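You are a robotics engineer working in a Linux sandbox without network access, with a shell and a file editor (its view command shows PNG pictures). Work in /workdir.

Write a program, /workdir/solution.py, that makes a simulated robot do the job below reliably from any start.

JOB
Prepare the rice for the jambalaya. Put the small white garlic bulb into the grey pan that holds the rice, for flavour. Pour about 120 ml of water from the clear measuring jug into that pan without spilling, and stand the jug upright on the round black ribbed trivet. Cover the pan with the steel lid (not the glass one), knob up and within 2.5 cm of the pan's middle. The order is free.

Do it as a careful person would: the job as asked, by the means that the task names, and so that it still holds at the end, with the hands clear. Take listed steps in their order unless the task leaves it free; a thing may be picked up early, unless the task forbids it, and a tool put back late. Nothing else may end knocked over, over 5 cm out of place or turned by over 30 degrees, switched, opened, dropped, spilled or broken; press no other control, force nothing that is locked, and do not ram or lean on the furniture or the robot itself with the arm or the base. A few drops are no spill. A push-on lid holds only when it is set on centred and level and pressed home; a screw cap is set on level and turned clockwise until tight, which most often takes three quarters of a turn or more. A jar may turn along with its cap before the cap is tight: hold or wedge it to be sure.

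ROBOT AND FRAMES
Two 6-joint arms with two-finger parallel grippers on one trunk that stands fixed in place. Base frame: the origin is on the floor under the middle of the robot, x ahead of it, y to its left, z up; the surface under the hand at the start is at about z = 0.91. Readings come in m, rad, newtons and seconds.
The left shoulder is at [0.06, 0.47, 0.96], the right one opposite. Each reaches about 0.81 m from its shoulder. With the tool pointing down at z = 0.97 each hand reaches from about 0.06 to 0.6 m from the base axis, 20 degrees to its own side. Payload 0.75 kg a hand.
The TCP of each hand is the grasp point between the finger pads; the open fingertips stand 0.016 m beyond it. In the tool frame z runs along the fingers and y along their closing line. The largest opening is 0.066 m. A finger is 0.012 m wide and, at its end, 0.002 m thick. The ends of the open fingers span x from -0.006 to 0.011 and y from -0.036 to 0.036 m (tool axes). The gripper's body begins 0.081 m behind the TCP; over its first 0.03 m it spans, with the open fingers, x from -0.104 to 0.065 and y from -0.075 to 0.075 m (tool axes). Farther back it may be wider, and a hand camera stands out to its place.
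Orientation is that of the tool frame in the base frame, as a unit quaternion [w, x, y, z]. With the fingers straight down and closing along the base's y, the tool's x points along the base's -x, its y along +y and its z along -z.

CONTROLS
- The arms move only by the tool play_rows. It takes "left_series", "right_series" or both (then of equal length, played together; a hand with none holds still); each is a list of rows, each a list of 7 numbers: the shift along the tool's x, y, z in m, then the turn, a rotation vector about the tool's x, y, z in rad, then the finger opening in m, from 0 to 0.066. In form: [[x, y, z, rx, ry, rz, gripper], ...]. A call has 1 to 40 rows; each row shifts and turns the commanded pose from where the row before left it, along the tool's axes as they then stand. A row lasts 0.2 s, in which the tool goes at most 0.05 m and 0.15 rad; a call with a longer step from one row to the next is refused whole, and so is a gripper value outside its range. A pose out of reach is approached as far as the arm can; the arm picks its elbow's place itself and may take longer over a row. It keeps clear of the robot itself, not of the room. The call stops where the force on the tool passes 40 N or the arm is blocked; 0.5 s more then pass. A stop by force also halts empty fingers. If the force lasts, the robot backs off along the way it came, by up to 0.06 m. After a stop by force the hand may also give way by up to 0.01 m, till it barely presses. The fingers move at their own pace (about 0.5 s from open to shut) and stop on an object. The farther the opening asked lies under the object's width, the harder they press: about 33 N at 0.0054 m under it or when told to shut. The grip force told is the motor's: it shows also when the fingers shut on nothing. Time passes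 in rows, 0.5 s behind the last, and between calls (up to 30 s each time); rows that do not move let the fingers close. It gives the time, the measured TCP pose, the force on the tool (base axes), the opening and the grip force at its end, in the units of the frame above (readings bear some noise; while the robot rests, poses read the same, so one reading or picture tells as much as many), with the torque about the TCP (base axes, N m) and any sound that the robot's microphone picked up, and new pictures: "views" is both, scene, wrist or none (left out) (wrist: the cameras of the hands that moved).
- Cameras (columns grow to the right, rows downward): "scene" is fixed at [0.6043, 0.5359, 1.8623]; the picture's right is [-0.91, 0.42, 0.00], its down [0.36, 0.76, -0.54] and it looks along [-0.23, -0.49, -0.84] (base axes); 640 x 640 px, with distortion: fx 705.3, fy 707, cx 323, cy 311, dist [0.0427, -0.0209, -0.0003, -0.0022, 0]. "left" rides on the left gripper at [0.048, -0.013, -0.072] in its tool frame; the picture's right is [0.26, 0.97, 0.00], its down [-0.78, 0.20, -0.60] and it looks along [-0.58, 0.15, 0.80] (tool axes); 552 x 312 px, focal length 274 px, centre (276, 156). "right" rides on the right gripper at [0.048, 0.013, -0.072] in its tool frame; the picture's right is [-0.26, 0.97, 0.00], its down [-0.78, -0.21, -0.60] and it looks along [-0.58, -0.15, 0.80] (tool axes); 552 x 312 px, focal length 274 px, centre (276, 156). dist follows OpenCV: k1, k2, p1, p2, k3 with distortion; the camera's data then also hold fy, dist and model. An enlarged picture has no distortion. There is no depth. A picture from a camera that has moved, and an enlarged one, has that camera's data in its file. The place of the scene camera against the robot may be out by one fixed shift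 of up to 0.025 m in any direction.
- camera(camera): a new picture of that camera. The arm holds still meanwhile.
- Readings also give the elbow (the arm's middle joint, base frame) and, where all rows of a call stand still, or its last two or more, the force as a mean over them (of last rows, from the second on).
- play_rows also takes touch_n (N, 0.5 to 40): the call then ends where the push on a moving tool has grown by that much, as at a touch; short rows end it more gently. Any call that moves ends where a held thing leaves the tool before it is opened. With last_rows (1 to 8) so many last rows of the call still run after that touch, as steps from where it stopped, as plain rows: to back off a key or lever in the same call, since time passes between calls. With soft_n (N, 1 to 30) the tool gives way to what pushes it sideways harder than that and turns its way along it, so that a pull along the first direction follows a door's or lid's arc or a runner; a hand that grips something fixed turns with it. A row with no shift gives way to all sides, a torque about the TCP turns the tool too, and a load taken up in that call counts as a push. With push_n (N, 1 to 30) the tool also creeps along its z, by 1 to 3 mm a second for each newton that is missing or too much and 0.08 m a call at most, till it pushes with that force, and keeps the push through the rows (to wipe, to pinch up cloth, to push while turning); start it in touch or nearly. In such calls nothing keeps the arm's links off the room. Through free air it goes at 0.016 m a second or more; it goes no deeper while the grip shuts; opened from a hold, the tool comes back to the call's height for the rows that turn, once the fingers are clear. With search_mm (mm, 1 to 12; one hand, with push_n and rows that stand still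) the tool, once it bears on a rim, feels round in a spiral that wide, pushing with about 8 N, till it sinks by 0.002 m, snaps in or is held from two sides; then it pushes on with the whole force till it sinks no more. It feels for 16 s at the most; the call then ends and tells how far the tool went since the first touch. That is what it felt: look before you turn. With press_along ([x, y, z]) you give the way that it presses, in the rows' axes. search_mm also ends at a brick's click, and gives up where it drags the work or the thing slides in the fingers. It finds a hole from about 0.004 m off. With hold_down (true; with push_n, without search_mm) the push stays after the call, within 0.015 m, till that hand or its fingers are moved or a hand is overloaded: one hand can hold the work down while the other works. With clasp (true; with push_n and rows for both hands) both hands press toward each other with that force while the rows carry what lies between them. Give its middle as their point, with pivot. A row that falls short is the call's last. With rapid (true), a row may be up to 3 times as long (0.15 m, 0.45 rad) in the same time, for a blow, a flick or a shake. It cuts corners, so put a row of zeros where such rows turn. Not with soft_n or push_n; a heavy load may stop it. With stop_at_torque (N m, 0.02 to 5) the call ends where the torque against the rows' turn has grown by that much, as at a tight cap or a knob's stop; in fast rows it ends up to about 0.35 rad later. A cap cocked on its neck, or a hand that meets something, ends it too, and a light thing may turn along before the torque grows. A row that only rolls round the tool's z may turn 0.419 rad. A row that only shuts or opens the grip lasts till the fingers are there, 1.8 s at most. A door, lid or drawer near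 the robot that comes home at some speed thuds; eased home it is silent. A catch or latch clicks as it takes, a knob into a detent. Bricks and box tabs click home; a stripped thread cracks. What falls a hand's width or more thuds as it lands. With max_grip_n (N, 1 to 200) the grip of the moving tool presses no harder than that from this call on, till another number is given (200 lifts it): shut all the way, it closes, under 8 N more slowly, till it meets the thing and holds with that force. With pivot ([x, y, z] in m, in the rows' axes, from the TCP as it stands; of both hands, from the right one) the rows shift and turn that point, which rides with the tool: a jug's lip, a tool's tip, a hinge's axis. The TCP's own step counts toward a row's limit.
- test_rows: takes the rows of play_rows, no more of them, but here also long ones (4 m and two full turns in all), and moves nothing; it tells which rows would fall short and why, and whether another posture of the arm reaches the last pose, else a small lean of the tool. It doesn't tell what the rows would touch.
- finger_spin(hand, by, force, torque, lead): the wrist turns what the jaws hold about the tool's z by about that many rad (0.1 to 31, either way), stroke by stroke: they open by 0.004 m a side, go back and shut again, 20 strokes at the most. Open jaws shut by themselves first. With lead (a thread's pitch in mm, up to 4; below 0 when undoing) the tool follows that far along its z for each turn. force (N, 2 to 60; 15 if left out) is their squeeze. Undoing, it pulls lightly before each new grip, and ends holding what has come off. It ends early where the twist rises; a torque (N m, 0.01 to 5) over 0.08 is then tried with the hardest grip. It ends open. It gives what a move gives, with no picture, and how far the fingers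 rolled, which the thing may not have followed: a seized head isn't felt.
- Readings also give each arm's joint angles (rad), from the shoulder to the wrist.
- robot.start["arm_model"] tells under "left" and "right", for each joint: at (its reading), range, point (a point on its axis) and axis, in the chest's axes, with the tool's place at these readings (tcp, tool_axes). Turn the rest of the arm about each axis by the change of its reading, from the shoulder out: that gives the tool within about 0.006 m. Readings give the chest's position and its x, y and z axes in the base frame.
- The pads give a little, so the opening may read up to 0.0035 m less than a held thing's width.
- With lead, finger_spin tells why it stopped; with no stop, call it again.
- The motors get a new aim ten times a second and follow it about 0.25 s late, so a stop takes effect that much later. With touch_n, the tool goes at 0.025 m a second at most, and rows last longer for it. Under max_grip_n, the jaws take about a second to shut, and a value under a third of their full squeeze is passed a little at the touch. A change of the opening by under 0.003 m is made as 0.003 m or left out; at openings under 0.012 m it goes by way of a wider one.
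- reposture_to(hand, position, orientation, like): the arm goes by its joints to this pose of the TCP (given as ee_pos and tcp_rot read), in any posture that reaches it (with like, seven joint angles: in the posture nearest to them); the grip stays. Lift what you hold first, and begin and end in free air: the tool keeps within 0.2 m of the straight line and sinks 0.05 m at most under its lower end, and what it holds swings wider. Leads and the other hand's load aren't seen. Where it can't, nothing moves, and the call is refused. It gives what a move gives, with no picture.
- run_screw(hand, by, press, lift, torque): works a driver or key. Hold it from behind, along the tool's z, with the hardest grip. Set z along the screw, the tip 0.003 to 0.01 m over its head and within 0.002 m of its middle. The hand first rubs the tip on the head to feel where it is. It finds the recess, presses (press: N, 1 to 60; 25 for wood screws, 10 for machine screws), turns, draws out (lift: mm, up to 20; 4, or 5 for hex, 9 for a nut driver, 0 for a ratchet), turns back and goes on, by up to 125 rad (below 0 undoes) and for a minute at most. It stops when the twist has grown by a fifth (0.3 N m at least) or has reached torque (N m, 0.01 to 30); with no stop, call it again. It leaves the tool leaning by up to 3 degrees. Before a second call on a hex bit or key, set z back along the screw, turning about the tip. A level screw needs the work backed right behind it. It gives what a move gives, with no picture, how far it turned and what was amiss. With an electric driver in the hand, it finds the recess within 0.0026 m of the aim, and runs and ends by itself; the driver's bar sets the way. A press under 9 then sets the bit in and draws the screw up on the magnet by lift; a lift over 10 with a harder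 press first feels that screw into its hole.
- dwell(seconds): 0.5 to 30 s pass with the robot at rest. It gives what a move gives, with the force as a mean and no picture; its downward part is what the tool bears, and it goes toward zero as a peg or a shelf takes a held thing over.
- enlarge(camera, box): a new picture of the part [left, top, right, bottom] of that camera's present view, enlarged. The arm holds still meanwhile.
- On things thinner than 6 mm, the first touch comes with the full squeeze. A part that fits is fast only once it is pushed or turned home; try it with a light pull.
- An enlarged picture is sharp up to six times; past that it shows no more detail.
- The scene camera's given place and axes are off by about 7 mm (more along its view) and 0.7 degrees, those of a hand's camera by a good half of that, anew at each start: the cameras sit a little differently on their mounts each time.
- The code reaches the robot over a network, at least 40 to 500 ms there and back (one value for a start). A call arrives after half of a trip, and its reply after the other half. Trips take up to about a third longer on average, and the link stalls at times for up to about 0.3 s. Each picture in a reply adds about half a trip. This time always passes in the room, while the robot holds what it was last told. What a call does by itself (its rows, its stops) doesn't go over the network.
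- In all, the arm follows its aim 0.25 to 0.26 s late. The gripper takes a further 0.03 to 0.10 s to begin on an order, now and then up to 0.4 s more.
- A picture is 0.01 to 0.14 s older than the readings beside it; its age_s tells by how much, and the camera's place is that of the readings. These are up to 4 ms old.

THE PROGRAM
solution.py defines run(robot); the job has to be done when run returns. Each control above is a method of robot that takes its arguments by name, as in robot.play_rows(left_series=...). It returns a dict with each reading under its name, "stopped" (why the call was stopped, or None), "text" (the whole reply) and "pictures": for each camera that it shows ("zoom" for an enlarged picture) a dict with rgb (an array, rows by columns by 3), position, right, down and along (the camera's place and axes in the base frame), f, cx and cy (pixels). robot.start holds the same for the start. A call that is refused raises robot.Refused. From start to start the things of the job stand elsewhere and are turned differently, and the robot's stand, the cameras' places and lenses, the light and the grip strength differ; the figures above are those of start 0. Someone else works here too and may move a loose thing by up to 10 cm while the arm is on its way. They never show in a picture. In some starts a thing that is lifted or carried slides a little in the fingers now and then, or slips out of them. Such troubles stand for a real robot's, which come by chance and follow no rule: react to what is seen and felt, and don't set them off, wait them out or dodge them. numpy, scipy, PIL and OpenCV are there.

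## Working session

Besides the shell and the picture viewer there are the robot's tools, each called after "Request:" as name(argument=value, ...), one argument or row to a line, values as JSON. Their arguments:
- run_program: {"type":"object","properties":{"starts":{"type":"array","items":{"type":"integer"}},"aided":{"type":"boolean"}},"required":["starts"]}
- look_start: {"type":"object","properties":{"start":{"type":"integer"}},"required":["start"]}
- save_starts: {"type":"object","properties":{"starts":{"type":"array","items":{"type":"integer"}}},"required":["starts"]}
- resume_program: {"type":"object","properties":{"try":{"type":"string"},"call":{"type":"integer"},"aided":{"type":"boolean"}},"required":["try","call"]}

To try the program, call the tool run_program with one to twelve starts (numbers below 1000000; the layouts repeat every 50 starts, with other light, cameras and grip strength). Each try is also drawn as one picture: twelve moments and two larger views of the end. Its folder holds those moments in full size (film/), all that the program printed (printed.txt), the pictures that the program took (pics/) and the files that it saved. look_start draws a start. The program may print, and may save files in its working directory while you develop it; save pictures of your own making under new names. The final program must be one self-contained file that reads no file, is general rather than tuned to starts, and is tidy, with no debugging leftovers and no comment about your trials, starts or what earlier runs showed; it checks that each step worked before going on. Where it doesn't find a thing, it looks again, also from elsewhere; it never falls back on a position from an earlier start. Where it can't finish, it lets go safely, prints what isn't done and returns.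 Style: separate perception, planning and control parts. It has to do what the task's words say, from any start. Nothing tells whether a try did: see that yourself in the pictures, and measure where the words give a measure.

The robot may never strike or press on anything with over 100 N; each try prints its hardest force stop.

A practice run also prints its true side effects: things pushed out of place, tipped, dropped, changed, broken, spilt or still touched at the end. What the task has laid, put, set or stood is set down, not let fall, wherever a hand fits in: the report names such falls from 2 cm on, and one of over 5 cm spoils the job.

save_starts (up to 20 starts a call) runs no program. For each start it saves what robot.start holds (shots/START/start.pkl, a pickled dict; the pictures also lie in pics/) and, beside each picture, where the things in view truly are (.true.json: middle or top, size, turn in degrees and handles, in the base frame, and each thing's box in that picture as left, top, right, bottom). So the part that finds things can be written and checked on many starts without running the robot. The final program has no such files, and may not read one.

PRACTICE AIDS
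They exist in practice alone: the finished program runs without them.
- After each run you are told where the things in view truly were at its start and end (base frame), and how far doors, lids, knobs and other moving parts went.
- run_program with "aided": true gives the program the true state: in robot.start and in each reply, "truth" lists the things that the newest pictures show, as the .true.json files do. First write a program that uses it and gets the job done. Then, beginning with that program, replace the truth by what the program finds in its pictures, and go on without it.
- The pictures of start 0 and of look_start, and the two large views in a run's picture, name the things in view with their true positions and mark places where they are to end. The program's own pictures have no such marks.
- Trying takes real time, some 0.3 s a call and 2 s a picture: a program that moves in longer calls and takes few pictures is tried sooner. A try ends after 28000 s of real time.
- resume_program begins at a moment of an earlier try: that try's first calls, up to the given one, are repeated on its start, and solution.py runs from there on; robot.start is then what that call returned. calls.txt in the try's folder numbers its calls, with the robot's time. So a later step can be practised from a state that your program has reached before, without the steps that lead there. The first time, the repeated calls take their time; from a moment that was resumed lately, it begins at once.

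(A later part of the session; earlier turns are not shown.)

```bash
cd /workdir && cat src/p5_plan.py
```

```text
# ======================================================================================
# Planning: kinematics, clearance and the choice of poses
# ======================================================================================

UPPER_ARM, FOREARM, HAND_LENGTH, ELBOW_BEND = 0.3059, 0.3, 0.1997, 0.1965
JOINT_LOW = np.array([-2.96, -1.815, 0.035, -2.96, -1.83, -2.96])
JOINT_HIGH = np.array([2.96, 1.22, 3.1, 2.96, 2.199, 2.96])
UTMOST_REACH, FULL_REACH = 0.597, 0.601  # from shoulder to wrist; beyond the first, the arm is hard to steer
EASY_REACH = {"left": 0.582, "right": 0.545}  # the right arm has the jug to bear
PAN_SPANS = {0.55: 0.0, 0.57: 0.4, 0.585: 0.7, UTMOST_REACH: 0.7}  # reaches into the pan, and what each costs
TRAVEL_HEIGHT = COUNTER + 0.22  # of an empty hand
CARRY_HEIGHT = COUNTER + PAN_HEIGHT + 0.04  # of the underside of a carried thing
WELL_ON_COUNTER = 0.42  # a thing that stands this far ahead is clear of the counter's edge
FULLY_OPEN = 0.066
WRIST_GIVE = rad(35)  # under the jug, for each metre of lever
HOVER = 0.04  # the height from which a thing is lowered
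PAD = np.array([0.003, 0.0, 0.0])  # the middle between the finger pads, in the tool frame
AWKWARD = 3.0  # a plan that costs more is worth a detour
WATER_WANTED, TRIAL_POUR = 120, 65
LAST_NOD = rad(9)  # the end of the jug's tilt, in which the water runs
SIDE_SIGN = {"left": 1, "right": -1}


def shoulder_of(side):
    return np.array([0.06, 0.47 * SIDE_SIGN[side], 0.96])


def tool_axes(heading, lean):
    """Fingers that close level, swung from straight down toward a heading."""
    return yawed(heading) @ np.diag([-1.0, 1.0, -1.0]) @ turn([0, -lean, 0])


def gripping(point, heading, lean, beyond=0.0):
    """The tool pose that has its pads on a point, or some way beyond it."""
    axes = tool_axes(heading, lean)
    return Pose(point - axes @ PAD, axes).advanced(beyond)


def parking_pose(side):
    return Pose(np.array([0.23, 0.58 * SIDE_SIGN[side], COUNTER + 0.27]), tool_axes(0.0, 0.0))


def joint_angles(side, places, axes):
    """Joint angles for many tool poses, with the wrist bent forward, and the wrist's place from the shoulder."""
    wrist = places - axes[:, :, 2] * HAND_LENGTH - shoulder_of(side)
    span = np.clip(np.linalg.norm(wrist, axis=1), 0.05, UPPER_ARM + FOREARM - 1e-6)
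    swing = np.arctan2(wrist[:, 1], wrist[:, 0])
    lift = (np.arctan2(np.hypot(wrist[:, 0], wrist[:, 1]), wrist[:, 2]) - ELBOW_BEND
            - np.arccos((UPPER_ARM ** 2 + span ** 2 - FOREARM ** 2) / (2 * UPPER_ARM * span)))
    elbow = np.pi + ELBOW_BEND - np.arccos((UPPER_ARM ** 2 + FOREARM ** 2 - span ** 2) / (2 * UPPER_ARM * FOREARM))
    rest = Rotation.from_euler("ZY", np.column_stack([swing, lift + elbow])).inv().as_matrix() @ axes
    roll, spin = np.arctan2(rest[:, 1, 2], rest[:, 0, 2]), np.arctan2(rest[:, 2, 1], -rest[:, 2, 0])
    pitch, mirror = np.arccos(np.clip(rest[:, 2, 2], -1, 1)), -SIDE_SIGN[side]
    return np.column_stack([mirror * swing, lift, elbow, mirror * roll, pitch, mirror * spin]), wrist


def joints_of(side, poses):
    return joint_angles(side, np.array([pose.at for pose in poses]), np.array([pose.axes for pose in poses]))[0]


def wrist_reach(lift, elbow):
    """How far the wrist lies out from the shoulder and above it."""
    upper, fore = lift + ELBOW_BEND, lift + elbow
    return UPPER_ARM * np.sin(upper) + FOREARM * np.sin(fore), UPPER_ARM * np.cos(upper) + FOREARM * np.cos(fore)


def with_arm_at(side, pose, lift, elbow):
    """A tool pose shifted so that shoulder and elbow stand at these angles."""
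    out, up = wrist_reach(lift, elbow)
    swing = bearing(pose.advanced(-HAND_LENGTH).at - shoulder_of(side))
    return Pose(shoulder_of(side) + out * level_direction(swing) + up * UP, pose.axes).advanced(HAND_LENGTH)


def leant(pose, wrist, shoulder, span):
    """A tool pose leant about the fingers' closing line, so that its wrist lies at a span from the shoulder."""
    along, out = unit(pose.at - wrist), pose.at - shoulder
    ahead, aside = along @ out, np.cross(pose.axes[:, 1], along) @ out
    needed = (out @ out + HAND_LENGTH ** 2 - span ** 2) / (2 * HAND_LENGTH * np.hypot(ahead, aside))
    angle = np.arctan2(aside, ahead) - np.sign(aside) * np.arccos(np.clip(needed, -1, 1))
    return pose.turned(turn(angle * pose.axes[:, 1]), pose.at)


def within_reach(side, pose):
    """A tool pose leant as far as it takes to keep the wrist within the utmost reach."""
    wrist, shoulder = pose.advanced(-HAND_LENGTH).at, shoulder_of(side)
    return leant(pose, wrist, shoulder, UTMOST_REACH) if np.linalg.norm(wrist - shoulder) > UTMOST_REACH else pose


def tool_poses(side, joints):
    """The tool poses for many sets of joint angles, with the elbow kept from straightening out."""
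    mirror = -SIDE_SIGN[side]
    swing, lift, elbow, roll, pitch, spin = np.multiply(joints, [mirror, 1, 1, mirror, 1, mirror]).T
    excess = np.maximum(ELBOW_BEND + 0.1 - elbow, 0)
    lift, elbow = lift - excess / 2, elbow + excess
    out, up = wrist_reach(lift, elbow)
    axes = (Rotation.from_euler("ZY", np.column_stack([swing, lift + elbow]))
            * Rotation.from_euler("ZYZ", np.column_stack([roll, pitch, spin]))).as_matrix()
    wrist = np.column_stack([out * np.cos(swing), out * np.sin(swing), up]) + shoulder_of(side)
    return [Pose(at, each).advanced(HAND_LENGTH) for at, each in zip(wrist, axes)]


def in_steps(route, distance, angle):
    """Places and axes along a route of poses, no farther apart than a distance and an angle."""
    places, axes = [route[0].at[None]], [route[0].axes[None]]
    for a, b in zip(route, route[1:]):
        swing = rotvec_of(b.axes @ a.axes.T)
        count = int(max(np.linalg.norm(b.at - a.at) / distance, np.linalg.norm(swing) / angle)) + 1
        shares = np.arange(1, count + 1)[:, None] / count
        places.append(a.at + shares * (b.at - a.at))
        axes.append(Rotation.from_rotvec(shares * swing).as_matrix() @ a.axes)
    return np.concatenate(places), np.concatenate(axes)


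def penalty(value, fine, fatal):
    """Nothing while a value is fine, up to 1 as it nears the fatal one, and infinite beyond."""
    share = (value - fine) / (fatal - fine)
    return np.inf if share > 1 else max(share, 0.0) ** 2


@lru_cache(maxsize=None)
def hand_points(opening):
    """Points along all edges of the hand's blocks."""
    edges = []
    for front, back in hand_blocks(opening):
        edges += [*zip(front, back), *zip(front, np.roll(front, 1, axis=0)), *zip(back, np.roll(back, 1, axis=0))]
    return np.concatenate([line(a, b, int(np.linalg.norm(b - a) / 0.012) + 2) for a, b in edges])


def clearance(points, obstacles):
    """The least distance from some points to upright cylinders and tubes on the counter."""
    least = np.inf
    for obstacle in obstacles:
        radial = np.hypot(points[..., 0] - obstacle.x, points[..., 1] - obstacle.y)
        beside = np.maximum(radial - obstacle.radius, obstacle.hollow - radial)
        above = points[..., 2] - COUNTER - obstacle.top
        gaps = np.hypot(np.maximum(beside, 0), np.maximum(above, 0)) + np.minimum(np.maximum(beside, above), 0)
        least = min(least, gaps.min())
    return least


@dataclass(frozen=True)
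class Grip:
    """A way to hold a thing."""
    shape: Shape
    opening: float  # of the fingers when they are clear of it
    thinnest: float  # the least width of a hold; the jug's wall is too thin to be felt


AROUND_GARLIC, BY_KNOB = Grip(GARLIC, FULLY_OPEN, 0.03), Grip(LID, FULLY_OPEN, 0.015)
BY_HANDLE, BY_RIM = Grip(JUG, 0.031, 0.003), Grip(JUG, 0.036, -np.inf)


@dataclass
class Load:
    """A thing in the fingers."""
    grip: Grip
    held_at: np.ndarray  # the TCP in the thing's frame
    axes: np.ndarray  # the thing's axes in the tool frame
    setbacks: int = 0  # while it was held

    @classmethod
    def taken(cls, grip, thing, tool):
        """The jug turns in the grip till its handle lies flat on the pads, and its weight bends the wrist."""
        if grip is BY_HANDLE:
            thing = thing.turned(yawed(wrapped(2 * (bearing(tool.axes[:, 1]) - thing.yaw)) / 2), tool.at)
        if grip.shape is JUG:
            thing = thing.turned(turn(WRIST_GIVE * np.cross(UP, thing.at - tool.advanced(-0.1).at)), tool.at)
        return cls(grip, thing.inverse()(tool.at), tool.axes.T @ thing.axes)

    @property
    def shape(self):
        return self.grip.shape

    @property
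    def opening(self):
        return self.grip.opening

    @property
    def in_tool(self):
        return Pose(-self.axes @ self.held_at, self.axes)

    def tool_for(self, thing):
        return thing @ self.in_tool.inverse()


@dataclass
class Plan:
    cost: float
    route: list  # tool poses; the last is the goal
    grip: Grip = None  # that is to be taken at the goal


def cheapest(plans):
    return min(plans, key=lambda plan: plan.cost)


def pouring_pose(pan, heading, tilt):
    """The jug, tilted about its lip, which comes in over the pan as the jug's belly lifts."""
    degrees = np.degrees(tilt)
    back = np.interp(degrees, [0, 25, 45], [0.125, 0.08, 0.025])
    height = np.interp(degrees, [0, 25, 42, 60], [0.135, 0.125, 0.092, 0.065])
    axes = yawed(heading) @ turn([0, -tilt, 0])
    return Pose(pan.at + back * level_direction(heading) + UP * (PAN_HEIGHT + height) - axes @ JUG_LIP, axes)


def water_kept(tilt):
    """How much water the jug can hold at a tilt."""
    heights = np.linspace(JUG_FLOOR, JUG_HEIGHT, 200)
    radii = 0.0474 + 0.07 * heights
    chord = np.clip((-0.064 + (JUG_HEIGHT - heights) / np.tan(tilt)) / radii, -1, 1)
    areas = radii ** 2 * (np.arcsin(chord) + chord * np.sqrt(1 - chord ** 2) + np.pi / 2)
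    return 1e6 * areas.mean() * (JUG_HEIGHT - JUG_FLOOR)


@lru_cache(maxsize=None)
def tilt_keeping(volume):
    tilts = rad(np.arange(85.0, 15.0, -0.5))
    return np.interp(volume, [water_kept(tilt) for tilt in tilts], tilts)


class Dosing:
    """Chooses the tilt for each round of pouring from what the rounds before it have given."""

    def __init__(self, volume):
        self.at_first, self.volume, self.rounds = volume, volume, 0
        self.last_tilt, self.tilt_error = None, None

    def note_new_grip(self):
        """Forget what was learnt about the tilt, as that holds for one grip only."""
        self.last_tilt, self.tilt_error = None, None

    @property
    def missing(self):
        return WATER_WANTED - (self.at_first - self.volume)

    @property
    def enough(self):
        """A few millilitres may be missing, and a few more after many rounds."""
        return self.missing < 6 + self.rounds / 2

    def note(self, volume, tilt):
        """Enter what the jug holds after a round that went to this tilt."""
        error = tilt_keeping(volume) - tilt
        if self.volume - volume > 12:
            self.tilt_error = error
        elif self.tilt_error is not None:
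            self.tilt_error = min(self.tilt_error, error)
        self.volume, self.last_tilt, self.rounds = volume, tilt, self.rounds + 1

    def next_tilt(self):
        if self.tilt_error is not None:
            return tilt_keeping(self.volume - self.missing) - self.tilt_error
        if self.last_tilt:
            return self.last_tilt + rad(2.5) * min(self.missing / TRIAL_POUR, 1)
        return tilt_keeping(self.volume - min(self.missing, TRIAL_POUR)) - rad(1)


class Planner:
    """Chooses routes for one arm among the things as they now stand."""

    def __init__(self, side, offset, twist, world, eye):
        self.side, self.offset, self.twist, self.world, self.eye = side, offset, twist, world, eye
        self.shoulder, self.easy_reach = shoulder_of(side) + offset, EASY_REACH[side]

    def strain(self, places, axes):
        joints, wrist = joint_angles(self.side, places - self.offset, axes @ self.twist.T)
        jumps = np.abs(np.diff(joints, axis=0, prepend=joints[:1]))
        span = np.linalg.norm(wrist, axis=1).max()
        stretch = penalty(span, self.easy_reach, FULL_REACH) * 100 * (FULL_REACH - self.easy_reach)
        return (stretch + 0.3 * penalty(span, 0.5, FULL_REACH)
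                + penalty(np.hypot(wrist[:, 0], wrist[:, 1]).min(), 0.18, 0.11)
                + penalty(np.minimum(joints - JOINT_LOW, JOINT_HIGH - joints).min(), 0.3, 0.05)
                + 2 * penalty(joints[:, 4].min(), 0.5, 0.15) + penalty(jumps.max(), 0.5, 1.0) + 0.015 * jumps.sum())

    def cost(self, route, opening, load=None, besides=None, room=0.035):
        """How awkward a route is for the arm, and how close it takes hand and load to other things."""
        places, axes = in_steps(route, 0.025, 0.12)
        cost = self.strain(places, axes)
        if cost == np.inf:
            return cost
        points = hand_points(opening)
        if load:
            points = np.concatenate([points, load.in_tool(load.shape.hull)])
        points = (points @ axes.transpose(0, 2, 1) + places[:, None]).astype(np.float32)
        obstacles = self.world.obstacles(besides=load.shape if load else besides)
        lowest = points[:, :len(hand_points(opening)), 2].min() - COUNTER
        return cost + 2 * penalty(clearance(points, obstacles), room, 0.002) + penalty(lowest, 0.008, 0.0)

    def heading_to(self, place):
        return bearing(place - self.shoulder)

    def wrist_of(self, pose):
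        return pose(-HAND_LENGTH * self.twist[2])

    def overreach(self, pose):
        """How much too far out the wrist lies for an easy reach."""
        wrist = self.wrist_of(pose) - self.shoulder
        return max(np.hypot(wrist[0], wrist[1]) - np.sqrt(max(self.easy_reach ** 2 - wrist[2] ** 2, 0.04)), 0.0)

    def raised(self, pose, rise):
        """A pose lifted, and drawn toward the shoulder as far as an easy reach needs."""
        pose = pose.shifted(UP * max(rise, 0.0))
        return pose.shifted(-self.overreach(pose) * level_direction(self.heading_to(self.wrist_of(pose))))

    def between(self, a, b):
        """Poses on the way from one to another that keep within an easy reach."""
        return [self.raised(a.towards(b, share), 0.0) for share in (0.25, 0.5, 0.75)]

    def reaching(self, point, heading, span):
        """The most upright tool pose at a point that has the wrist within a span of the shoulder."""
        pose = gripping(point, heading, 0.0)
        wrist = self.wrist_of(pose)
        return leant(pose, wrist, self.shoulder, min(span, np.linalg.norm(wrist - self.shoulder)))

    def viewpoint(self, point, mount):
        """A pose from which the hand's camera looks down at a point."""
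        axes = tool_axes(self.heading_to(point), rad(6))
        pose = Pose(point - axes @ (mount.at + 0.29 * mount.axes[:, 2]), axes)
        return self.raised(pose, TRAVEL_HEIGHT - pose.at[2])

    def travel(self, start, goal):
        """A route for the empty hand, over everything; it may turn the hand first or last."""
        up, over = (self.raised(pose, TRAVEL_HEIGHT - pose.at[2]) for pose in (start, goal))
        halfway = (up.at + over.at) / 2
        turns = [tool_axes(self.heading_to(halfway) + swing, rad(35)) for swing in rad([-60, 0, 60])]
        vias = [self.between(up, over)] + [[self.raised(Pose(halfway, axes), 0)] for axes in turns]
        routes = [[start, up, *via, over, goal] for via in vias]
        return cheapest(Plan(self.cost(route[1:], FULLY_OPEN, room=0.02), route) for route in routes)

    def lift(self, tool, load):
        rise = CARRY_HEIGHT - (tool @ load.in_tool)(load.shape.hull)[:, 2].min()
        return [tool, tool.shifted(UP * np.clip(rise, 0, 0.015)), self.raised(tool, rise)]

    def carry(self, start, goal, load):
        """A route with a load, which first goes up over the other things.

        A hand that is nearly level may dip on the way, so that the wrist never straightens out.
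        """
        *rising, up = self.lift(start, load)
        over = self.lift(goal, load)[-1]
        vias = self.between(up, over)
        routes = [[up, *vias, over, goal], [up, goal]]
        if load.grip is BY_HANDLE:
            dip = Pose(np.zeros(3), turn([0, rad(16), 0]))
            routes.append([up, *(self.raised(via @ dip, 0.01) for via in vias), over, goal])
        return cheapest(Plan(self.cost(route, load.opening, load), rising + route) for route in routes)

    def grasp_cost(self, grip, thing, approach):
        """The cost of the way in and of the lift, with the load that it gives."""
        load = Load.taken(grip, thing, approach[-1])
        cost = self.cost(approach, grip.opening, besides=grip.shape)
        return cost + self.cost(self.lift(approach[-1], load)[1:], grip.opening, load), load

    def best_grasp(self, start, grip, approaches, afterwards):
        """Of several (cost, approach) pairs, the one that best suits the way there and what follows."""
        rated = []
        for bias, approach in approaches:
            cost, load = self.grasp_cost(grip, self.world[grip.shape], approach)
            rated.append((bias + cost, approach, load))
        best = Plan(np.inf, [])
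        for cost, approach, load in sorted(rated, key=lambda each: each[0]):
            if cost >= best.cost:
                break
            way = self.travel(start, approach[0])
            if cost + way.cost < best.cost:
                later = afterwards(self.lift(approach[-1], load)[-1], load)
                best = cheapest([best, Plan(cost + way.cost + later, way.route[:-1] + approach, grip)])
        return best

    def approaches_from_above(self, point, leans, beyond):
        for lean in rad(leans):
            for swing in rad([0, -20, 20, -40, 40, -65, 65]):
                grasp = gripping(point, self.heading_to(point) + swing, lean, beyond(lean))
                yield 0.3 * lean + 0.1 * abs(swing), [grasp.advanced(-0.11), grasp.advanced(-0.04), grasp]

    @staticmethod
    def approaches_to_handle(jug, swings=(6, 11, 16), leans=(57, 63, 69, 76, 83)):
        """The fingers swoop in from the side, to close on the flat faces of the handle."""
        point = jug(handle_middle(0.096))
        for side, swing, lean in product((1, -1), rad(swings), rad(leans)):
            heading = jug.yaw + side * (np.pi / 2 + swing)
            grasp = gripping(point, heading, lean, 0.006)
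            yield (abs(lean - rad(67)) + 3 * abs(swing - rad(11)),
                   [gripping(point, heading, lean - rad(28), -0.125), grasp.advanced(-0.045), grasp])

    @staticmethod
    def approaches_to_rim(jug):
        """The fingers come down astride the jug's wall, clear of spout and handle."""
        for angle, side, lean in product(rad([55, 90, 125, -55, -90, -125]), (1, -1), rad([4, 25, 45])):
            outward = level_direction(jug.yaw + angle)
            point = jug.at + 0.058 * outward + UP * (JUG_HEIGHT - 0.018)
            grasp = gripping(point, bearing(outward) + side * np.pi / 2, lean)
            grasp = grasp.turned(turn(0.067 * np.cross(UP, outward)), point)
            yield lean, [grasp.shifted(UP * 0.075), grasp.shifted(UP * 0.045), grasp]

    def garlic_grasp(self, start):
        """The very fingertips take the garlic, so as to get it deep into the pan."""
        waist = self.world[GARLIC](UP * GARLIC_WAIST)
        approaches = self.approaches_from_above(waist, [10, 25, 40, 55], lambda lean: -0.007)
        return self.best_grasp(start, AROUND_GARLIC, approaches, lambda tool, load: 0.0)

    def lid_grasp(self, start):
        """The fingers take the knob as deep as the lid's dome lets them."""
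        knob, leans = self.world[LID](UP * KNOB_UNDERSIDE), [15, 25, 35, 43, 50, 56, 62, 68]
        approaches = self.approaches_from_above(knob, leans, lambda lean: 0.007 * np.sin(lean) ** 2)
        return self.best_grasp(start, BY_KNOB, approaches,
                               lambda tool, load: self.set_down(tool, load, self.world.lid_seat).cost)

    def cost_of_watering(self, tool, load):
        pour = self.pour(tool, load)
        return pour.cost + self.set_down(pour.route[-1], load, self.world.jug_seat).cost

    def jug_grasp(self, start):
        """By the handle; or, if that is hard to get at, first by the rim, to stand the jug in a handier way."""
        jug = self.world[JUG]
        plan = self.best_grasp(start, BY_HANDLE, self.approaches_to_handle(jug), self.cost_of_watering)
        if plan.cost < AWKWARD:
            return plan
        stands = self.handy_stands(jug.at)
        by_rim = self.best_grasp(start, BY_RIM, self.approaches_to_rim(jug),
                                 lambda tool, load: 1.5 + self.restand(tool, load, stands).cost)
        return cheapest([plan, by_rim])

    def handy_stands(self, place):
        """Ways for the jug to stand, no nearer to the counter's edge than a place, and the cost of going on."""
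        shifts = [np.zeros(3)] + [0.06 * level_direction(angle) for angle in rad([-90, -45, 0, 45, 90])]
        jugs = [Pose(place + shift, yawed(heading)) for shift, heading in product(shifts, rad(np.arange(0, 360, 20)))]
        jugs = [jug for jug in jugs if clearance(jug(JUG.hull), self.world.obstacles(besides=JUG)) > 0.03]
        stands = []
        for lean in (63, 83):
            rated = [(*self.grasp_cost(BY_HANDLE, jug, approach), jug, approach[-1])
                     for jug in jugs for _, approach in self.approaches_to_handle(jug, [11], [lean])]
            rated = [(cost + 3 * level_distance(jug.at, place), load, jug, tool)
                     for cost, load, jug, tool in rated if cost < np.inf]
            stands += [(cost + self.cost_of_watering(self.lift(tool, load)[-1], load), jug)
                       for cost, load, jug, tool in sorted(rated, key=lambda each: each[0])[:10]]
        return stands

    def restand(self, start, load, stands):
        """The route that turns the jug, just above the counter, to the handiest of some stands."""
        held, plans = start @ load.in_tool, [Plan(np.inf, [start])]
        for cost, stand in stands:
            hover = stand.shifted(UP * HOVER)
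            route = [start] + [load.tool_for(held.towards(hover, share)) for share in np.linspace(0.2, 1, 5)]
            cost += self.cost(route, load.opening, load) + self.cost_of_leaving(route[-1], load)
            plans.append(Plan(cost, route))
        return cheapest(plans)

    def deepest_in_pan(self, resting, heading, span):
        """The lowest pose over a point in the pan at which the hand, even if a little off, misses the rim."""
        play = np.array([[-0.004], [0.0], [0.004]]) * level_direction(heading)
        obstacles = self.world.obstacles(besides=GARLIC)
        for height in np.arange(0.0, PAN_HEIGHT, 0.003):
            pose = self.reaching(resting + UP * height, heading, span)
            if clearance(pose(hand_points(FULLY_OPEN)) + play[:, None], obstacles) > 0:
                break
        return pose

    def into_pan(self, start, load):
        """The route over the pan, and down to the lowest place that the hand can take the garlic to.

        The elbow stays as it is on the way down. The hand goes deeper when the arm is stretched,
        and, if it has to lean far, when it is rolled over by half a turn.
        """
        pan, up, plans = self.world[PAN], self.lift(start, load), []
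        floor = pan.at + UP * (PAN_FLOOR + load.held_at[2])
        for swing, (span, bias), aside in product(rad([0, 25, -25, 171, -171, 162, -162]), PAN_SPANS.items(),
                                                  np.arange(-0.024, 0.025, 0.008)):
            heading = self.heading_to(pan.at) + swing
            shift = aside * level_direction(heading)
            bottom = self.deepest_in_pan(floor + shift, heading, span)
            entry = self.reaching(pan.at + shift + UP * (PAN_HEIGHT + 0.07), heading,
                                  np.linalg.norm(self.wrist_of(bottom) - self.shoulder))
            cost = bias + 5 * abs(aside) + 0.25 * start.gap_to(entry)[1] + ((bottom.at[2] - floor[2]) / 0.012) ** 3
            plans.append(Plan(cost, [*up, *self.between(up[-1], entry), entry, bottom]))
        best = Plan(np.inf, [])
        for plan in sorted(plans, key=lambda plan: plan.cost):
            if plan.cost < best.cost:
                best = cheapest([best, Plan(plan.cost + self.cost(plan.route[2:-1], FULLY_OPEN, load), plan.route)])
        return best

    def peek_at_pan(self, entry, mount):
        """A pose near the entry from which the hand's camera looks down at the rim all round the garlic, or None."""
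        sight = entry.axes @ mount.axes[:, 2]
        if sight[2] > -0.88:
            return None
        return self.raised(Pose(self.world[PAN](UP * PAN_HEIGHT) + sight * 0.06 / sight[2], entry.axes), 0)

    def hidden_share(self, tool, thing, shape):
        """How much of a held thing the hand hides from the scene camera."""
        rays = thing(shape.hull) - self.eye
        hand = tool(hand_points(BY_HANDLE.opening)) - self.eye
        along = rays @ hand.T / np.linalg.norm(rays, axis=1)[:, None]
        aside = (hand ** 2).sum(axis=1) - along ** 2
        return ((aside < 0.018 ** 2) & (along < np.linalg.norm(rays, axis=1)[:, None])).any(axis=1).mean()

    def nodded(self, tool, load, heading, tilt):
        """The tool pose that gives the jug a tilt while the wrist stays where it is."""
        pose = load.tool_for(pouring_pose(self.world[PAN], heading, tilt))
        return pose.shifted(self.wrist_of(tool) - self.wrist_of(pose))

    def tipping(self, load, heading, tilt):
        """Tool poses from the upright jug to where a last nod of the wrist alone brings it to a tilt."""
        poses = []
        for share in np.linspace(0, 1, 5):
            ahead = load.tool_for(pouring_pose(self.world[PAN], heading, share * tilt - share * LAST_NOD / 3))
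            poses.append(self.nodded(ahead, load, heading, share * (tilt - LAST_NOD)))
        return poses

    def pour(self, start, load):
        """The route to the place beside the pan from which the jug is best tipped."""
        plans, tilt = [], tilt_keeping(self.world.most_water - WATER_WANTED) + rad(3)
        for heading in rad(np.arange(0, 360, 12)):
            sweep = self.tipping(load, heading, tilt)
            cost = self.cost(sweep + [self.nodded(sweep[-1], load, heading, tilt)], load.opening, load, room=0.012)
            if cost < np.inf:
                way, jug = self.carry(start, sweep[0], load), sweep[0] @ load.in_tool
                plans.append(Plan(cost + way.cost + self.hidden_share(sweep[0], jug, JUG), way.route))
        return cheapest(plans + [Plan(np.inf, [start])])

    def cost_of_leaving(self, hover, load):
        """The cost of lowering a load from a hovering pose and drawing the hand back."""
        down = hover.shifted(-UP * HOVER)
        return self.cost([hover, down, down.advanced(-0.07)], load.opening, besides=load.shape, room=0.025)

    def set_down(self, start, load, seat):
        """The route to a pose just over a seat, with the thing turned so that the hand can leave."""
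        plans = [Plan(np.inf, [start])]
        for heading in rad(np.arange(0, 360, 12)):
            hover = load.tool_for(Pose(seat + UP * HOVER, yawed(heading)))
            cost = self.cost_of_leaving(hover, load)
            if cost < np.inf:
                way = self.carry(start, hover, load)
                plans.append(Plan(cost + way.cost, way.route))
        return cheapest(plans)

    def put_back(self, start, load, place):
        """The route to a pose just over a place on the counter, or else over the nearest free spot beside it."""
        spots = [place] + [place + distance * level_direction(self.heading_to(place) + swing)
                           for distance in (0.05, 0.1) for swing in rad([180, 125, -125, 70, -70])]
        for spot in spots:
            room = clearance(spot + load.shape.hull, self.world.obstacles(besides=load.shape))
            if room > (0.0 if spot is place else 0.02) and spot[0] >= min(place[0], WELL_ON_COUNTER):
                plan = self.set_down(start, load, spot)
                if plan.cost < np.inf:
                    return plan
        return Plan(np.inf, [start])
```

```bash
cd /workdir && cat dev/wrap.py dev/cmd.py; ls runs | tail -20; grep -h -o "out of reach[^\"]\{0,220\}" runs/0*/log.txt 2>/dev/null | sed 's/[0-9.]\+/N/g' | sort | uniq -c | sort -rn | head -20
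```

```text
# ---------------- development wrapper
import pickle, time, traceback
np.set_printoptions(precision=4, suppress=True, linewidth=200)
_TN={'pan':'rice pan','steel lid':'steel lid','trivet':'trivet','garlic':'garlic bulb','jug':'measuring jug'}
class _Rec:
    def __init__(s,robot): s.robot=robot; s.start=robot.start; s.Refused=robot.Refused; s.n=0; s.calls=[]; s.fits=[]; s.T={}; s.t=0; s.note(robot.start); s.f=open('log.txt','w')
    def note(s,r):
        seen=set()
        for t in r.get('truth',[]):
            if 'centre' in t and t['name'] not in seen: s.T[t['name']]=t; seen.add(t['name'])
        s.t=r.get('time_s',s.t)
    def log(s,*a): print(f'[{s.n} {s.t:.0f}s]',*a,file=s.f,flush=True)
    def __getattr__(s,name):
        def f(**kw):
            t0=time.time(); r=getattr(s.robot,name)(**kw); s.n+=1; s.note(r); s.calls.append((s.n,name,kw,dict(r),time.time()-t0))
            extra=[l for l in r['text'].split('\n') if not l.startswith(('left_','right_','time_s','chest','left joints','right joints','stops so far','taken')) and 'of its own' not in l]
            if extra: s.log(name,extra)
            return r
        return f
def _true(name):
    t=_R.T.get(_TN[name])
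    if t is None: return None
    c=np.array(t['centre'],float); c[2]=t['foot_top_z'][0]; a=rad(t['yaw'])
    if name=='jug': c=c-0.013*level_direction(a)
    return Pose(c,yawed(a)),t['tilt']
_mm=lambda v:np.round(np.asarray(v)*1000).astype(int).tolist()
def _note(view,shape,guess,s,least,who,t0,args=None):
    _R.fits.append(dict(n=_R.n,who=who,shape=[k for k in('JUG','JUG_BODY','PAN','LID','TRIVET','GARLIC') if globals()[k] is shape][0],cam=(view.camera.at,view.camera.axes),usable=view.usable>0,guess=(guess.at,guess.axes),args=args,pose=s and (s.pose.at,s.pose.axes),merit=s and s.merit,truth=_R.T.get(_TN[shape.name])))
    if s is None: _R.log(who,shape.name,'NONE'); return None
    tr=_true(shape.name); h=UP*shape.height/2
    _R.log(who,shape.name,f'sup {s.support:.2f}/{s.snugness:.2f}/{s.shown:.2f}{"" if s.beats(least) else " REJECTED"} shift',_mm(s.pose(h)-guess(h)),'turn',np.degrees(rotvec_of(s.pose.axes@guess.axes.T)).round(1),f'tilt {np.degrees(s.pose.tilt):.1f}',(f'true {_mm(s.pose.at-tr[0].at)} t{tr[1]}'+(f' y{np.degrees(wrapped(s.pose.yaw-tr[0].yaw)):.0f}' if shape is JUG else '')) if tr and who!='home_in' else '')
_locate=locate
def locate(view,shape,guess,across,vertical,tilt,least=0.45,swing=np.pi):
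    who=traceback.extract_stack(limit=2)[0].name
    if who in('locate','<genexpr>'): return _locate(view,shape,guess,across,vertical,tilt,least)
    t0=time.time(); s=_locate(view,shape,guess,across,vertical,tilt,least,swing)
    _note(view,shape,guess,s or _locate(view,shape,guess,across,vertical,tilt,-1.0,swing),least if s else 2,who,t0,(across,vertical,tilt,least,swing))
    return s
_refine=refine
def refine(view,shape,pose,*a,**k):
    s=_refine(view,shape,pose,*a,**k)
    if traceback.extract_stack(limit=2)[0].name=='drift': _note(view,shape,pose,s,shape.least_support,'drift',0)
    return s
_register=register
def register(view,things,tcp,angle):
    s=_register(view,things,tcp,angle)
    _R.fits.append(dict(n=_R.n,who='register',shape=None,cam=(view.camera.at,view.camera.axes),usable=view.usable>0,things={k:(things[globals()[k]].at,things[globals()[k]].axes) for k in('JUG','PAN','LID','TRIVET','GARLIC') if globals()[k] in things},tcp=tcp,angle=angle,pose=s and (s.pose.at,s.pose.axes),merit=s and s.merit))
    _R.log('register',s and f'sup {s.support:.2f}/{s.shown:.2f} tcp {_mm(s.pose.inverse()(tcp)-tcp)} turn {np.degrees(rotvec_of(s.pose.axes.T)).round(1)}')
    return s
_sf=sight_fingers
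def sight_fingers(view,tool,opening,across):
    P=_sf(view,tool,opening,across)
    _R.fits.append(dict(n=_R.n,who='fingers',shape=None,cam=(view.camera.at,view.camera.axes),usable=view.usable>0,guess=(tool.at,tool.axes),opening=opening,pose=P and (P.at,P.axes),merit=None))
    _R.log('fingers',P and f'in tool {_mm(tool.inverse()(P.at))} turn {np.degrees(rotvec_of(tool.axes.T@P.axes)).round(1)}'); return P
_gs=garlic_shows_in
def garlic_shows_in(view,pan):
    r=_gs(view,pan); _R.log('garlic shows',r); return r
_wi=water_in
def water_in(view,jug,**k):
    r=_wi(view,jug,**k)
    if 'step' not in k: _R.log('water %.1f keeps at %.2f'%(r,np.degrees(tilt_keeping(r))))
    return r
def _traced(cls,name,after):
    f=getattr(cls,name)
    def g(self,*a,**k):
        try: r=f(self,*a,**k)
        except Exception as e: _R.log(name,'raised',repr(e)); raise
        _R.log(name,after(self,a,r)); return r
    setattr(cls,name,g)
_traced(Arm,'settle',lambda s,a,r:f'{s.side} left {_mm(a[0].at-s.tool.at)} {np.degrees(s.tool.gap_to(a[0])[1]):.1f}deg q2 {_mm(s.leads.edges[:,1])} offset {_mm(s.offset)} twist {np.degrees(rotvec_of(s.twist)).round(1)}')
_traced(Arm,'grip',lambda s,a,r:f'{a[0].shape.name} rim={a[0].grip is BY_RIM} width {s.width} truth {_R.T.get(_TN[a[0].shape.name],{}).get("centre")}')
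_traced(Arm,'sink',lambda s,a,r:f'left {_mm(a[0].at-s.tool.at)} truth {_R.T.get(_TN[s.load.shape.name],{}).get("centre")}')
_traced(Arm,'release',lambda s,a,r:f'width {s.width} tool {s.tool.at}')
_traced(Job,'tip',lambda s,a,r:f'aimed {np.degrees(a[1]):.2f} reached {np.degrees((r@s.right.load.in_tool).tilt):.2f}')
_ro=Job.route_of
def _route_of(plan,purpose):
    g=plan.route[-1] if plan.route else None
    _R.log('plan',purpose,f'{plan.cost:.2f}',g and f'{g.at} heading {np.degrees(wrapped(bearing(g.axes[:,1])-np.pi/2)):.0f} lean {np.degrees(np.arccos(-g.axes[2,2])):.0f}'); return _ro(plan,purpose)
Job.route_of=staticmethod(_route_of)
_print=print
def print(*a,**k):
    _print(*a,**k)
    if 'file' not in k: _R.log('PRINT',*a)
_run=run
def run(robot):
    global _R
    _R=_Rec(robot)
    try: (_MAIN if '_MAIN' in globals() else _run)(_R)
    except Exception: print(traceback.format_exc())
    finally: pickle.dump((_R.start,_R.calls,_R.fits),open('calls.pkl','wb'))
_lhl=locate_held_lid
def locate_held_lid(view,guess,hinge):
    s=_lhl(view,guess,hinge); _note(view,LID,guess,s,0.45,'sight_held',0); return s
# cmd.py run side from to : believed command against reading
exec(open('/workdir/dev/lib.py').read())
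import re
C=calls(sys.argv[1]); sd=sys.argv[2]; cmd=tool_of(C[0],sd)
for n,name,kw,r,t in C[1]:
    if sd+'_series' not in kw: continue
    T=tool_of(r,sd); short=re.search(r"out of reach.*?row (\d+)",r['text']); rows=kw[sd+'_series']
    for row in rows[:int(short[1]) if short else None]: cmd=cmd@Pose(np.array(row[:3]),turn(row[3:6]))
    reset=r['stopped'] or 'is now the measured' in r['text']
    d=T.inverse()@cmd
    if int(sys.argv[3])<=n<=int(sys.argv[4]): print(n,len(rows),np.round(d.at*1000),np.round(rotvec_of(d.axes),3),'dq',np.round(wrapped(np.diff(joints_of(sd,[T,cmd]),axis=0)[0]),3),'F',r[sd+'_force'],'SHORT' if short else '','RESET' if reset else '')
    if reset: cmd=T
025_start131
025_start134
025_start137
025_start145
026_start112
026_start117
026_start127
026_start131
027_start112
027_start117
027_start127
027_start131
028_start112
028_start117
028_start127
028_start131
029_start148
029_start149
029_start150
029_start151
     26 out of reach, approached as far as the arm can: row N (row N: joint N at its end (N is at the shoulder); short by N m and N rad)']
      6 out of reach, approached as far as the arm can: row N (row N: the arm is stretched; short by N m and N rad)']
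      3 out of reach, approached as far as the arm can: row N (row N: the arm can't take that pose from this posture; short by N m and N rad)
```

```bash
cd /workdir && cat src/p3_find.py
```

```text
def colour_of(view, points):
    """Median colour of those points that the picture shows."""
    pixels = view.project(points)
    visible = view.shows(pixels)
    return np.median(view.sample(view.rgb, pixels)[visible], axis=0) + 1 if visible.sum() > 5 else None


def disc(radius, height):
    return np.concatenate([circle(radius * share, height, 24) for share in (0.35, 0.7, 1.0)])


def tint(view, inside, around):
    """Colour of some points as a multiple of the colour of their surroundings."""
    inner, outer = colour_of(view, inside), colour_of(view, around)
    return np.ones(3) if inner is None or outer is None else inner / outer


def looks_like_pan(view, pose):
    return tint(view, pose(circle(0.075, PAN_HEIGHT)), pose(circle(0.09, PAN_HEIGHT))).mean() < 0.7


def looks_like_lid(view, pose):
    """It has a dark knob in its middle; under a glare, only the knob's edge is dark."""
    edge = [(kind, pose(points)) for kind, points in knob_outline(pose.inverse()(view.camera.at))]
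    return (tint(view, pose(disc(0.015, KNOB_TOP - 0.003)), pose(circle(0.05, 0.02))).mean() < 0.8
            or match(view, edge, 1.5, np.zeros((1, 3)), stride=1)[0] > 0.4)


def looks_like_trivet(view, pose):
    return tint(view, pose(circle(0.086, 0.016)), pose(circle(0.115, 0.0))).mean() < 0.8


def looks_like_garlic(view, pose):
    """It is among the lightest things in the picture, and a little warmer in colour than the counter."""
    skin = pose(disc(0.016, 0.022))
    colour, (red, green, blue) = colour_of(view, skin), tint(view, skin, pose(circle(0.05, 0.0)))
    light = colour is not None and colour[1] > 0.5 * np.percentile(view.rgb[::8, ::8, 1], 85)
    return light and green > 0.6 and 1.02 < red / blue < 1.6 and red > 0.99 * green


def garlic_shows_in(view, pan):
    """Whether a smooth, light patch that is redder than the grey rim lies within the pan's mouth."""
    rim = colour_of(view, pan(circle(0.09, PAN_HEIGHT)))
    if rim is None:
        return False
    mouth = np.zeros((view.height, view.width), np.uint8)
    cv2.fillConvexPoly(mouth, view.project(pan(circle(0.078, PAN_HEIGHT, 48))).round().astype(np.int32), 1)
    red, green, _ = np.moveaxis(cv2.GaussianBlur(view.rgb, (0, 0), 2) / rim, 2, 0)
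    light = view.layers["light"]
    grain = cv2.GaussianBlur(np.abs(light - cv2.GaussianBlur(light, (0, 0), 2)), (0, 0), 2)
    patch = (mouth > 0) & (red > 1.04 * green) & (green > 0.5) & (grain < 0.06)
    return np.sqrt(patch.sum()) / view.pixels_per_metre(pan.at) > 0.014


@dataclass(frozen=True)
class Cylinder:
    x: float
    y: float
    radius: float
    top: float
    bottom: float = 0.0
    hollow: float = -1.0  # the inner radius of a tube


@dataclass(frozen=True, eq=False)
class Shape:
    name: str
    outline: callable
    slack: float  # by how much the real outline may differ from this one
    bulk: tuple  # cylinders that enclose it, the widest first
    least_support: float  # that it has in a close look, even when something hovers over it
    colour_test: callable = None
    most_blur: float = 4.0  # in pixels, that its edges stand

    @property
    def radius(self):
        return self.bulk[0].radius

    @property
    def height(self):
        return max(part.top for part in self.bulk)

    @cached_property
    def hull(self):
        return np.concatenate([circle(part.radius, z, 8 + int(200 * part.radius)) + [part.x, part.y, 0]
                               for part in self.bulk
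                               for z in np.linspace(part.bottom, part.top, 2 + int((part.top - part.bottom) / 0.02))])

    def curves(self, view, pose):
        return self.outline(pose.inverse()(view.camera.at))

    def plausible(self, view, pose):
        return self.colour_test is None or self.colour_test(view, pose)


JUG_BULK = (Cylinder(0, 0, 0.06, JUG_HEIGHT, 0.09), Cylinder(0, 0, 0.0555, 0.075),
            Cylinder(-0.058, 0, 0.013, JUG_HEIGHT, 0.135), Cylinder(0.094, 0, 0.011, 0.137, 0.03))
JUG = Shape("jug", jug_outline, 0.0003, JUG_BULK, 0.5)
JUG_BODY = Shape("jug", jug_without_heading, 0.0003, JUG_BULK, 0.5)
JUG_RIM = Shape("jug", round_rim, 0.0004, JUG_BULK, 0.5, most_blur=1.5)
PAN = Shape("pan", pan_outline, 0.0007,
            (Cylinder(0, 0, PAN_FLANGE, PAN_HEIGHT, hollow=PAN_MOUTH),), 0.42, looks_like_pan)
LID = Shape("steel lid", lid_outline, 0.0005,
            (Cylinder(0, 0, LID_RADIUS, 0.012), Cylinder(0, 0, KNOB_RADIUS, 0.054)), 0.35, looks_like_lid)
TRIVET = Shape("trivet", trivet_outline, 0.0008,
               (Cylinder(0, 0, TRIVET_RADIUS, TRIVET_HEIGHT),), 0.28, looks_like_trivet)
GARLIC = Shape("garlic", garlic_outline, 0.0013,
               (Cylinder(0, 0, GARLIC_RADIUS, 0.03, 0.008), Cylinder(0, 0, 0.014, 0.051)), 0.45, looks_like_garlic)


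def rough_scores(view, shape, pose, across, vertical):
    """Shifts of the pose within a flat box, spaced to suit the picture, and how well each fits."""
    middle = pose(UP * shape.height / 2)
    ray, distance = unit(middle - view.camera.at), np.linalg.norm(middle - view.camera.at)
    scale = view.focal[0] / distance
    blur = float(np.clip(round(shape.radius * scale / 20) / 2 + 0.5, 1.5, shape.most_blur))
    step = 1.5 * blur / scale
    side = unit(np.cross(ray, UP + [1e-3, 0, 0]))
    axes = np.array([side, np.cross(ray, side), ray])
    limits = np.array([across, across, vertical])
    steps = [step, step, min(step * distance / shape.radius, vertical / max(abs(ray[2]), 0.1))]
    ticks = [np.arange(-np.ceil(size / each), np.ceil(size / each) + 1) * each
             for size, each in zip(np.abs(axes) @ limits, steps)]
    shifts = np.stack(np.meshgrid(*ticks), axis=-1).reshape(-1, 3) @ axes
    shifts = shifts[(np.abs(shifts) <= limits).all(axis=1)]
    shifts = shifts[view.frames(middle + shifts, shape.radius * scale)]
    if not len(shifts):
        return shifts, np.zeros(0)
    curves = [(kind, pose(points)) for kind, points in shape.curves(view, pose)]
    return shifts, match(view, curves, blur, shifts)


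def likely_poses(view, shape, guesses, across, vertical, count):
    """The most promising poses in boxes around one or more guesses of the same orientation."""
    rough = [rough_scores(view, shape, guess, across, vertical) for guess in guesses]
    places = np.concatenate([guess.at + shifts for guess, (shifts, _) in zip(guesses, rough)])
    scores = np.concatenate([scores for _, scores in rough])
    return [Pose(at, guesses[0].axes) for at in peaks(places, scores, 0.4 * shape.radius, count)]


def polish(view, shape, pose, spread, reach):
    slack = max(1.0, shape.slack * view.pixels_per_metre(pose(UP * shape.height / 2)))
    return fit_outline(view, shape.curves(view, pose), pose, spread, reach, slack)


def refine(view, shape, pose, tilt, twist=1e-4, shift=(0.01, 0.01, 0.01)):
    """Fit a thing that is nearly in place; tilt and twist tell how far its orientation may be off."""
    spread = [*shift, tilt, tilt, twist]
    reach = 3 + shape.radius * view.pixels_per_metre(pose(UP * shape.height / 2)) * (0.04 + 0.7 * tilt)
    return polish(view, shape, polish(view, shape, pose, spread, reach).pose, np.multiply(spread, 0.3), 2.5)


def best_of(sightings, least):
    best = max(sightings, key=lambda each: each.snugness * min(each.shown, 0.6), default=None)
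    return best if best and best.beats(least) else None


def locate(view, shape, guess, across, vertical, tilt, least=0.45, swing=np.pi):
    """The best sighting of a thing in a box around a guess, or None; swing is how far a jug may be turned."""
    if shape is JUG:
        rim = locate(view, JUG_RIM, guess, across, vertical, tilt, 0.2)
        jug = rim and with_heading(view, rim.pose, swing, 0.2)
        return jug and best_of(snuggest_jug(view, jug.pose), least)
    leans = [np.zeros(3)]
    if tilt > 0.04:
        leans += [tilt * level_direction(angle) for angle in rad(np.arange(0, 360, 60))]
    guesses = [guess.turned(turn(lean), guess(UP * shape.height / 2)) for lean in leans]
    shift = np.minimum([across, across, vertical], 0.02) / 2
    sightings = [refine(view, shape, pose, min(tilt, 0.04), shift=shift)
                 for each in guesses for pose in likely_poses(view, shape, [each], across, vertical, 2)]
    return best_of(sightings + [polish(view, shape, guess, [*shift, 0.02, 0.02, 1e-4], 4)], least)


def locate_held_lid(view, guess, hinge):
    """The best sighting of a lid whose knob may have swung in the fingers, about their closing line; or None."""
    guesses = [guess.turned(turn(swing * hinge), guess(UP * KNOB_UNDERSIDE))
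               for swing in rad([0, -4, 4, -8, 8, -12, 12, -16, 16, -21, 21])]
    for across, least in [(0.022, 0.45), (0.045, 0.55)]:
        sighting = best_of(filter(None, (locate(view, LID, each, across, 0.016, 0.035) for each in guesses)), least)
        if sighting:
            return sighting
    return None


def locate_held_jug(view, guess):
    """The best sighting of a jug that may have slid or turned in the fingers, or None."""
    sightings = []
    for across, vertical, tilt, least, swing in [(0.022, 0.018, 0.045, 0.45, 0.25), (0.045, 0.045, 0.1, 0.45, 0.4),
                                                 (0.05, 0.045, 0.21, 0.55, 0.4)]:
        sightings.append(locate(view, JUG, guess, across, vertical, tilt, least, swing))
        if sightings[-1] and sightings[-1].snugness > CLEARLY_SEEN:
            break
    return best_of(filter(None, sightings), 0.45)


def heading_score(view, jug):
    """How well spout and handle show; the handle counts less, as other edges of the glass look like it."""
    spout, handle = [("glint", jug_rim()[92:132])], jug_handle(jug.inverse()(view.camera.at))
    return sum(weight * match(view, curves, 1.5, jug.at[None], jug.axes, stride=2)[0]
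               for weight, curves in [(0.6, spout), (0.4, handle)])


def with_heading(view, body, swing=np.pi, least=0.45):
    """The whole jug, given its round body: spout and handle are tried at every heading within a swing.

    A small swing means that the heading is roughly known, and then small turns are preferred.
    """
    def turned(angle):
        return body @ Pose(np.zeros(3), yawed(angle))

    def score(angle):
        return heading_score(view, turned(angle)) * np.exp(-2 * angle ** 2 * (swing < 1))

    angles = np.arange(-swing, swing, rad(2))
    rated = []
    for angle, in peaks(angles[:, None], np.array([score(angle) for angle in angles]) + 1e-6, 0.15, 4):
        sighting = refine(view, JUG, turned(angle), 0.01, 0.04, [0.002] * 3)
        rated.append((score(angle) + sighting.snugness, sighting))
    best = max(rated, key=lambda each: each[0])[1]
    return best if best.beats(least) else None


def with_water(view, start):
    """The jug and its water fitted together."""
    pose = fit_outline(view, JUG.curves(view, start), start, [0.003] * 3 + [0.005, 0.005, 0.03], 4).pose
    eye, level = pose.inverse()(view.camera.at), level_of(water_in(view, pose, step=0.0004))
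    curves = jug_outline(eye) + water_outline(eye, level, pose.axes.T @ UP)
    return fit_outline(view, curves, pose, [0.003] * 3 + [0.007, 0.007, 0.02], 3)


def snuggest_jug(view, jug):
    """Glass shows many edges side by side, so the fit is begun from several depths and leans."""
    sightings = []
    for depths, nods in [((-0.03, -0.015, 0, 0.015, 0.03), (-1.3, 0, 1.3)), ((-0.009, 0, 0.009), (-0.9, 0.9))]:
        top = jug(UP * JUG_HEIGHT)
        ray = unit(top - view.camera.at)
        sightings += [with_water(view, jug.turned(turn(nod * unit(np.cross(ray, UP))), top).shifted(depth * ray))
                      for depth in depths for nod in rad(nods)]
        jug = max(sightings, key=lambda each: each.snugness).pose
    return sightings


def register(view, things, tcp, angle):
    """The motion that lays several things, all together, on the picture of a hand that may be turned by an angle."""
    curves = [(kind, pose(points)) for shape, pose in things.items() for kind, points in shape.curves(view, pose)]
    curves = [(kind, points) for kind, points in curves if view.frames(points, 0).mean() > 0.15]
    if not curves:
        return None
    ticks = np.linspace(-angle, angle, 2 * int(angle / rad(2)) * 2 + 1)
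    swings = np.stack(np.meshgrid(ticks, ticks, ticks[::2]), axis=-1).reshape(-1, 3) @ view.camera.axes.T
    rotations = Rotation.from_rotvec(swings).as_matrix()
    scores = match(view, curves, 3.0, tcp - rotations @ tcp, rotations)
    sightings = []
    for swing in peaks(swings, scores, rad(3), 4):
        rough = Pose(tcp - turn(swing) @ tcp, turn(swing))
        first = fit_outline(view, curves, rough, [0.005] * 3 + [0.02] * 3, 9, 2.0, tcp)
        sightings.append(fit_outline(view, curves, first.pose, [0.002] * 3 + [0.007] * 3, 3, 1.5, tcp))
    best = best_of(sightings, 0.45)
    return best if best and best.shown > 0.25 else None


def water_in(view, jug, least=80, most=700, step=0.0001):
    """The volume of water in a nearly upright jug."""
    levels = np.arange(level_of(least), level_of(most), step)
    pixels = view.project(jug(water_edge(levels, jug.axes.T @ UP)))
    visible = view.shows(pixels)
    edges = clarity(view.contrast("water", 1.5, pixels, outward(pixels)) / 2) * visible
    scores = edges.sum(axis=1) / np.maximum(visible.sum(axis=1), 0.5 * pixels.shape[1])
    return volume_at(levels[scores.argmax()])


def spice_jars(view):
    """The places of all round yellow patches the size of a jar's cap."""
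    red, green, blue = np.moveaxis(cv2.GaussianBlur(view.rgb, (0, 0), 1.0), 2, 0)
    yellow = (green > 1.5 * blue + 15) & (green > 0.66 * red) & (green < 1.05 * red) & (view.usable > 0)
    _, _, stats, middles = cv2.connectedComponentsWithStats(yellow.astype(np.uint8))
    jars = []
    for (_, _, width, height, area), middle in zip(stats[1:], middles[1:]):
        place = view.place_of(middle, COUNTER + 0.098)
        if 0.02 < np.sqrt(area) / view.pixels_per_metre(place) < 0.055 and area > 0.4 * max(width, height) ** 2:
            jars.append(place)
    return jars


def sight_fingers(view, tool, opening, across):
    """The tool's pose by its fingertips, in a picture from afar.

    That does not show their depth, so it is chosen to keep them near the expected place, above all its height.
    """
    curves = finger_silhouette(tool.inverse()(view.camera.at), opening)
    both_show = np.concatenate([view.shows(view.project(tool(points))) for _, points in curves]).mean() > 0.7
    spread = [0.004, 0.004, 1e-4] + [0.06 if both_show else 0.015] * 3
    ticks = np.arange(-across, across + 0.001, 0.002)
    shifts, sightings = np.stack(np.meshgrid(ticks, ticks, 0.0), axis=-1).reshape(-1, 3), []
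    for swing in rad([-7, 0, 7] if both_show else [0]):
        guess = tool.turned(yawed(swing), tool.at)
        scores = match(view, [(kind, guess(points)) for kind, points in curves], 3.0, shifts)
        for start in map(guess.shifted, peaks(shifts, scores, 0.005, 3)):
            sightings.append(fit_outline(view, curves, start, spread, 7, 1.5, start.at))
    best = best_of(sightings, 0.45)
    if not best:
        return None
    ray, weights = best.pose.at - view.camera.at, np.array([1, 1, 3.5])
    return best.pose.shifted(ray * ((weights * ray) @ (tool.at - best.pose.at)) / ((weights * ray) @ ray))


def camera_mount(picture, tool, opening):
    """The hand camera's pose in the tool frame, corrected by where it shows the fingers."""
    reported = tool.inverse() @ View.reported_camera(picture)
    view, curves = View(picture, reported), finger_outline(opening)
    shifts = np.mgrid[-12:13:1.5, -12:13:1.5, -8:9:4].reshape(3, -1).T / 1000
    rough = Pose(shifts[match(view, curves, 2.0, shifts).argmax()], np.eye(3))
    fingers = fit_outline(view, curves, rough, [0.005] * 3 + [0.007] * 3, 6)
    return fingers.pose.inverse() @ reported if fingers.support > 0.5 else reported
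```

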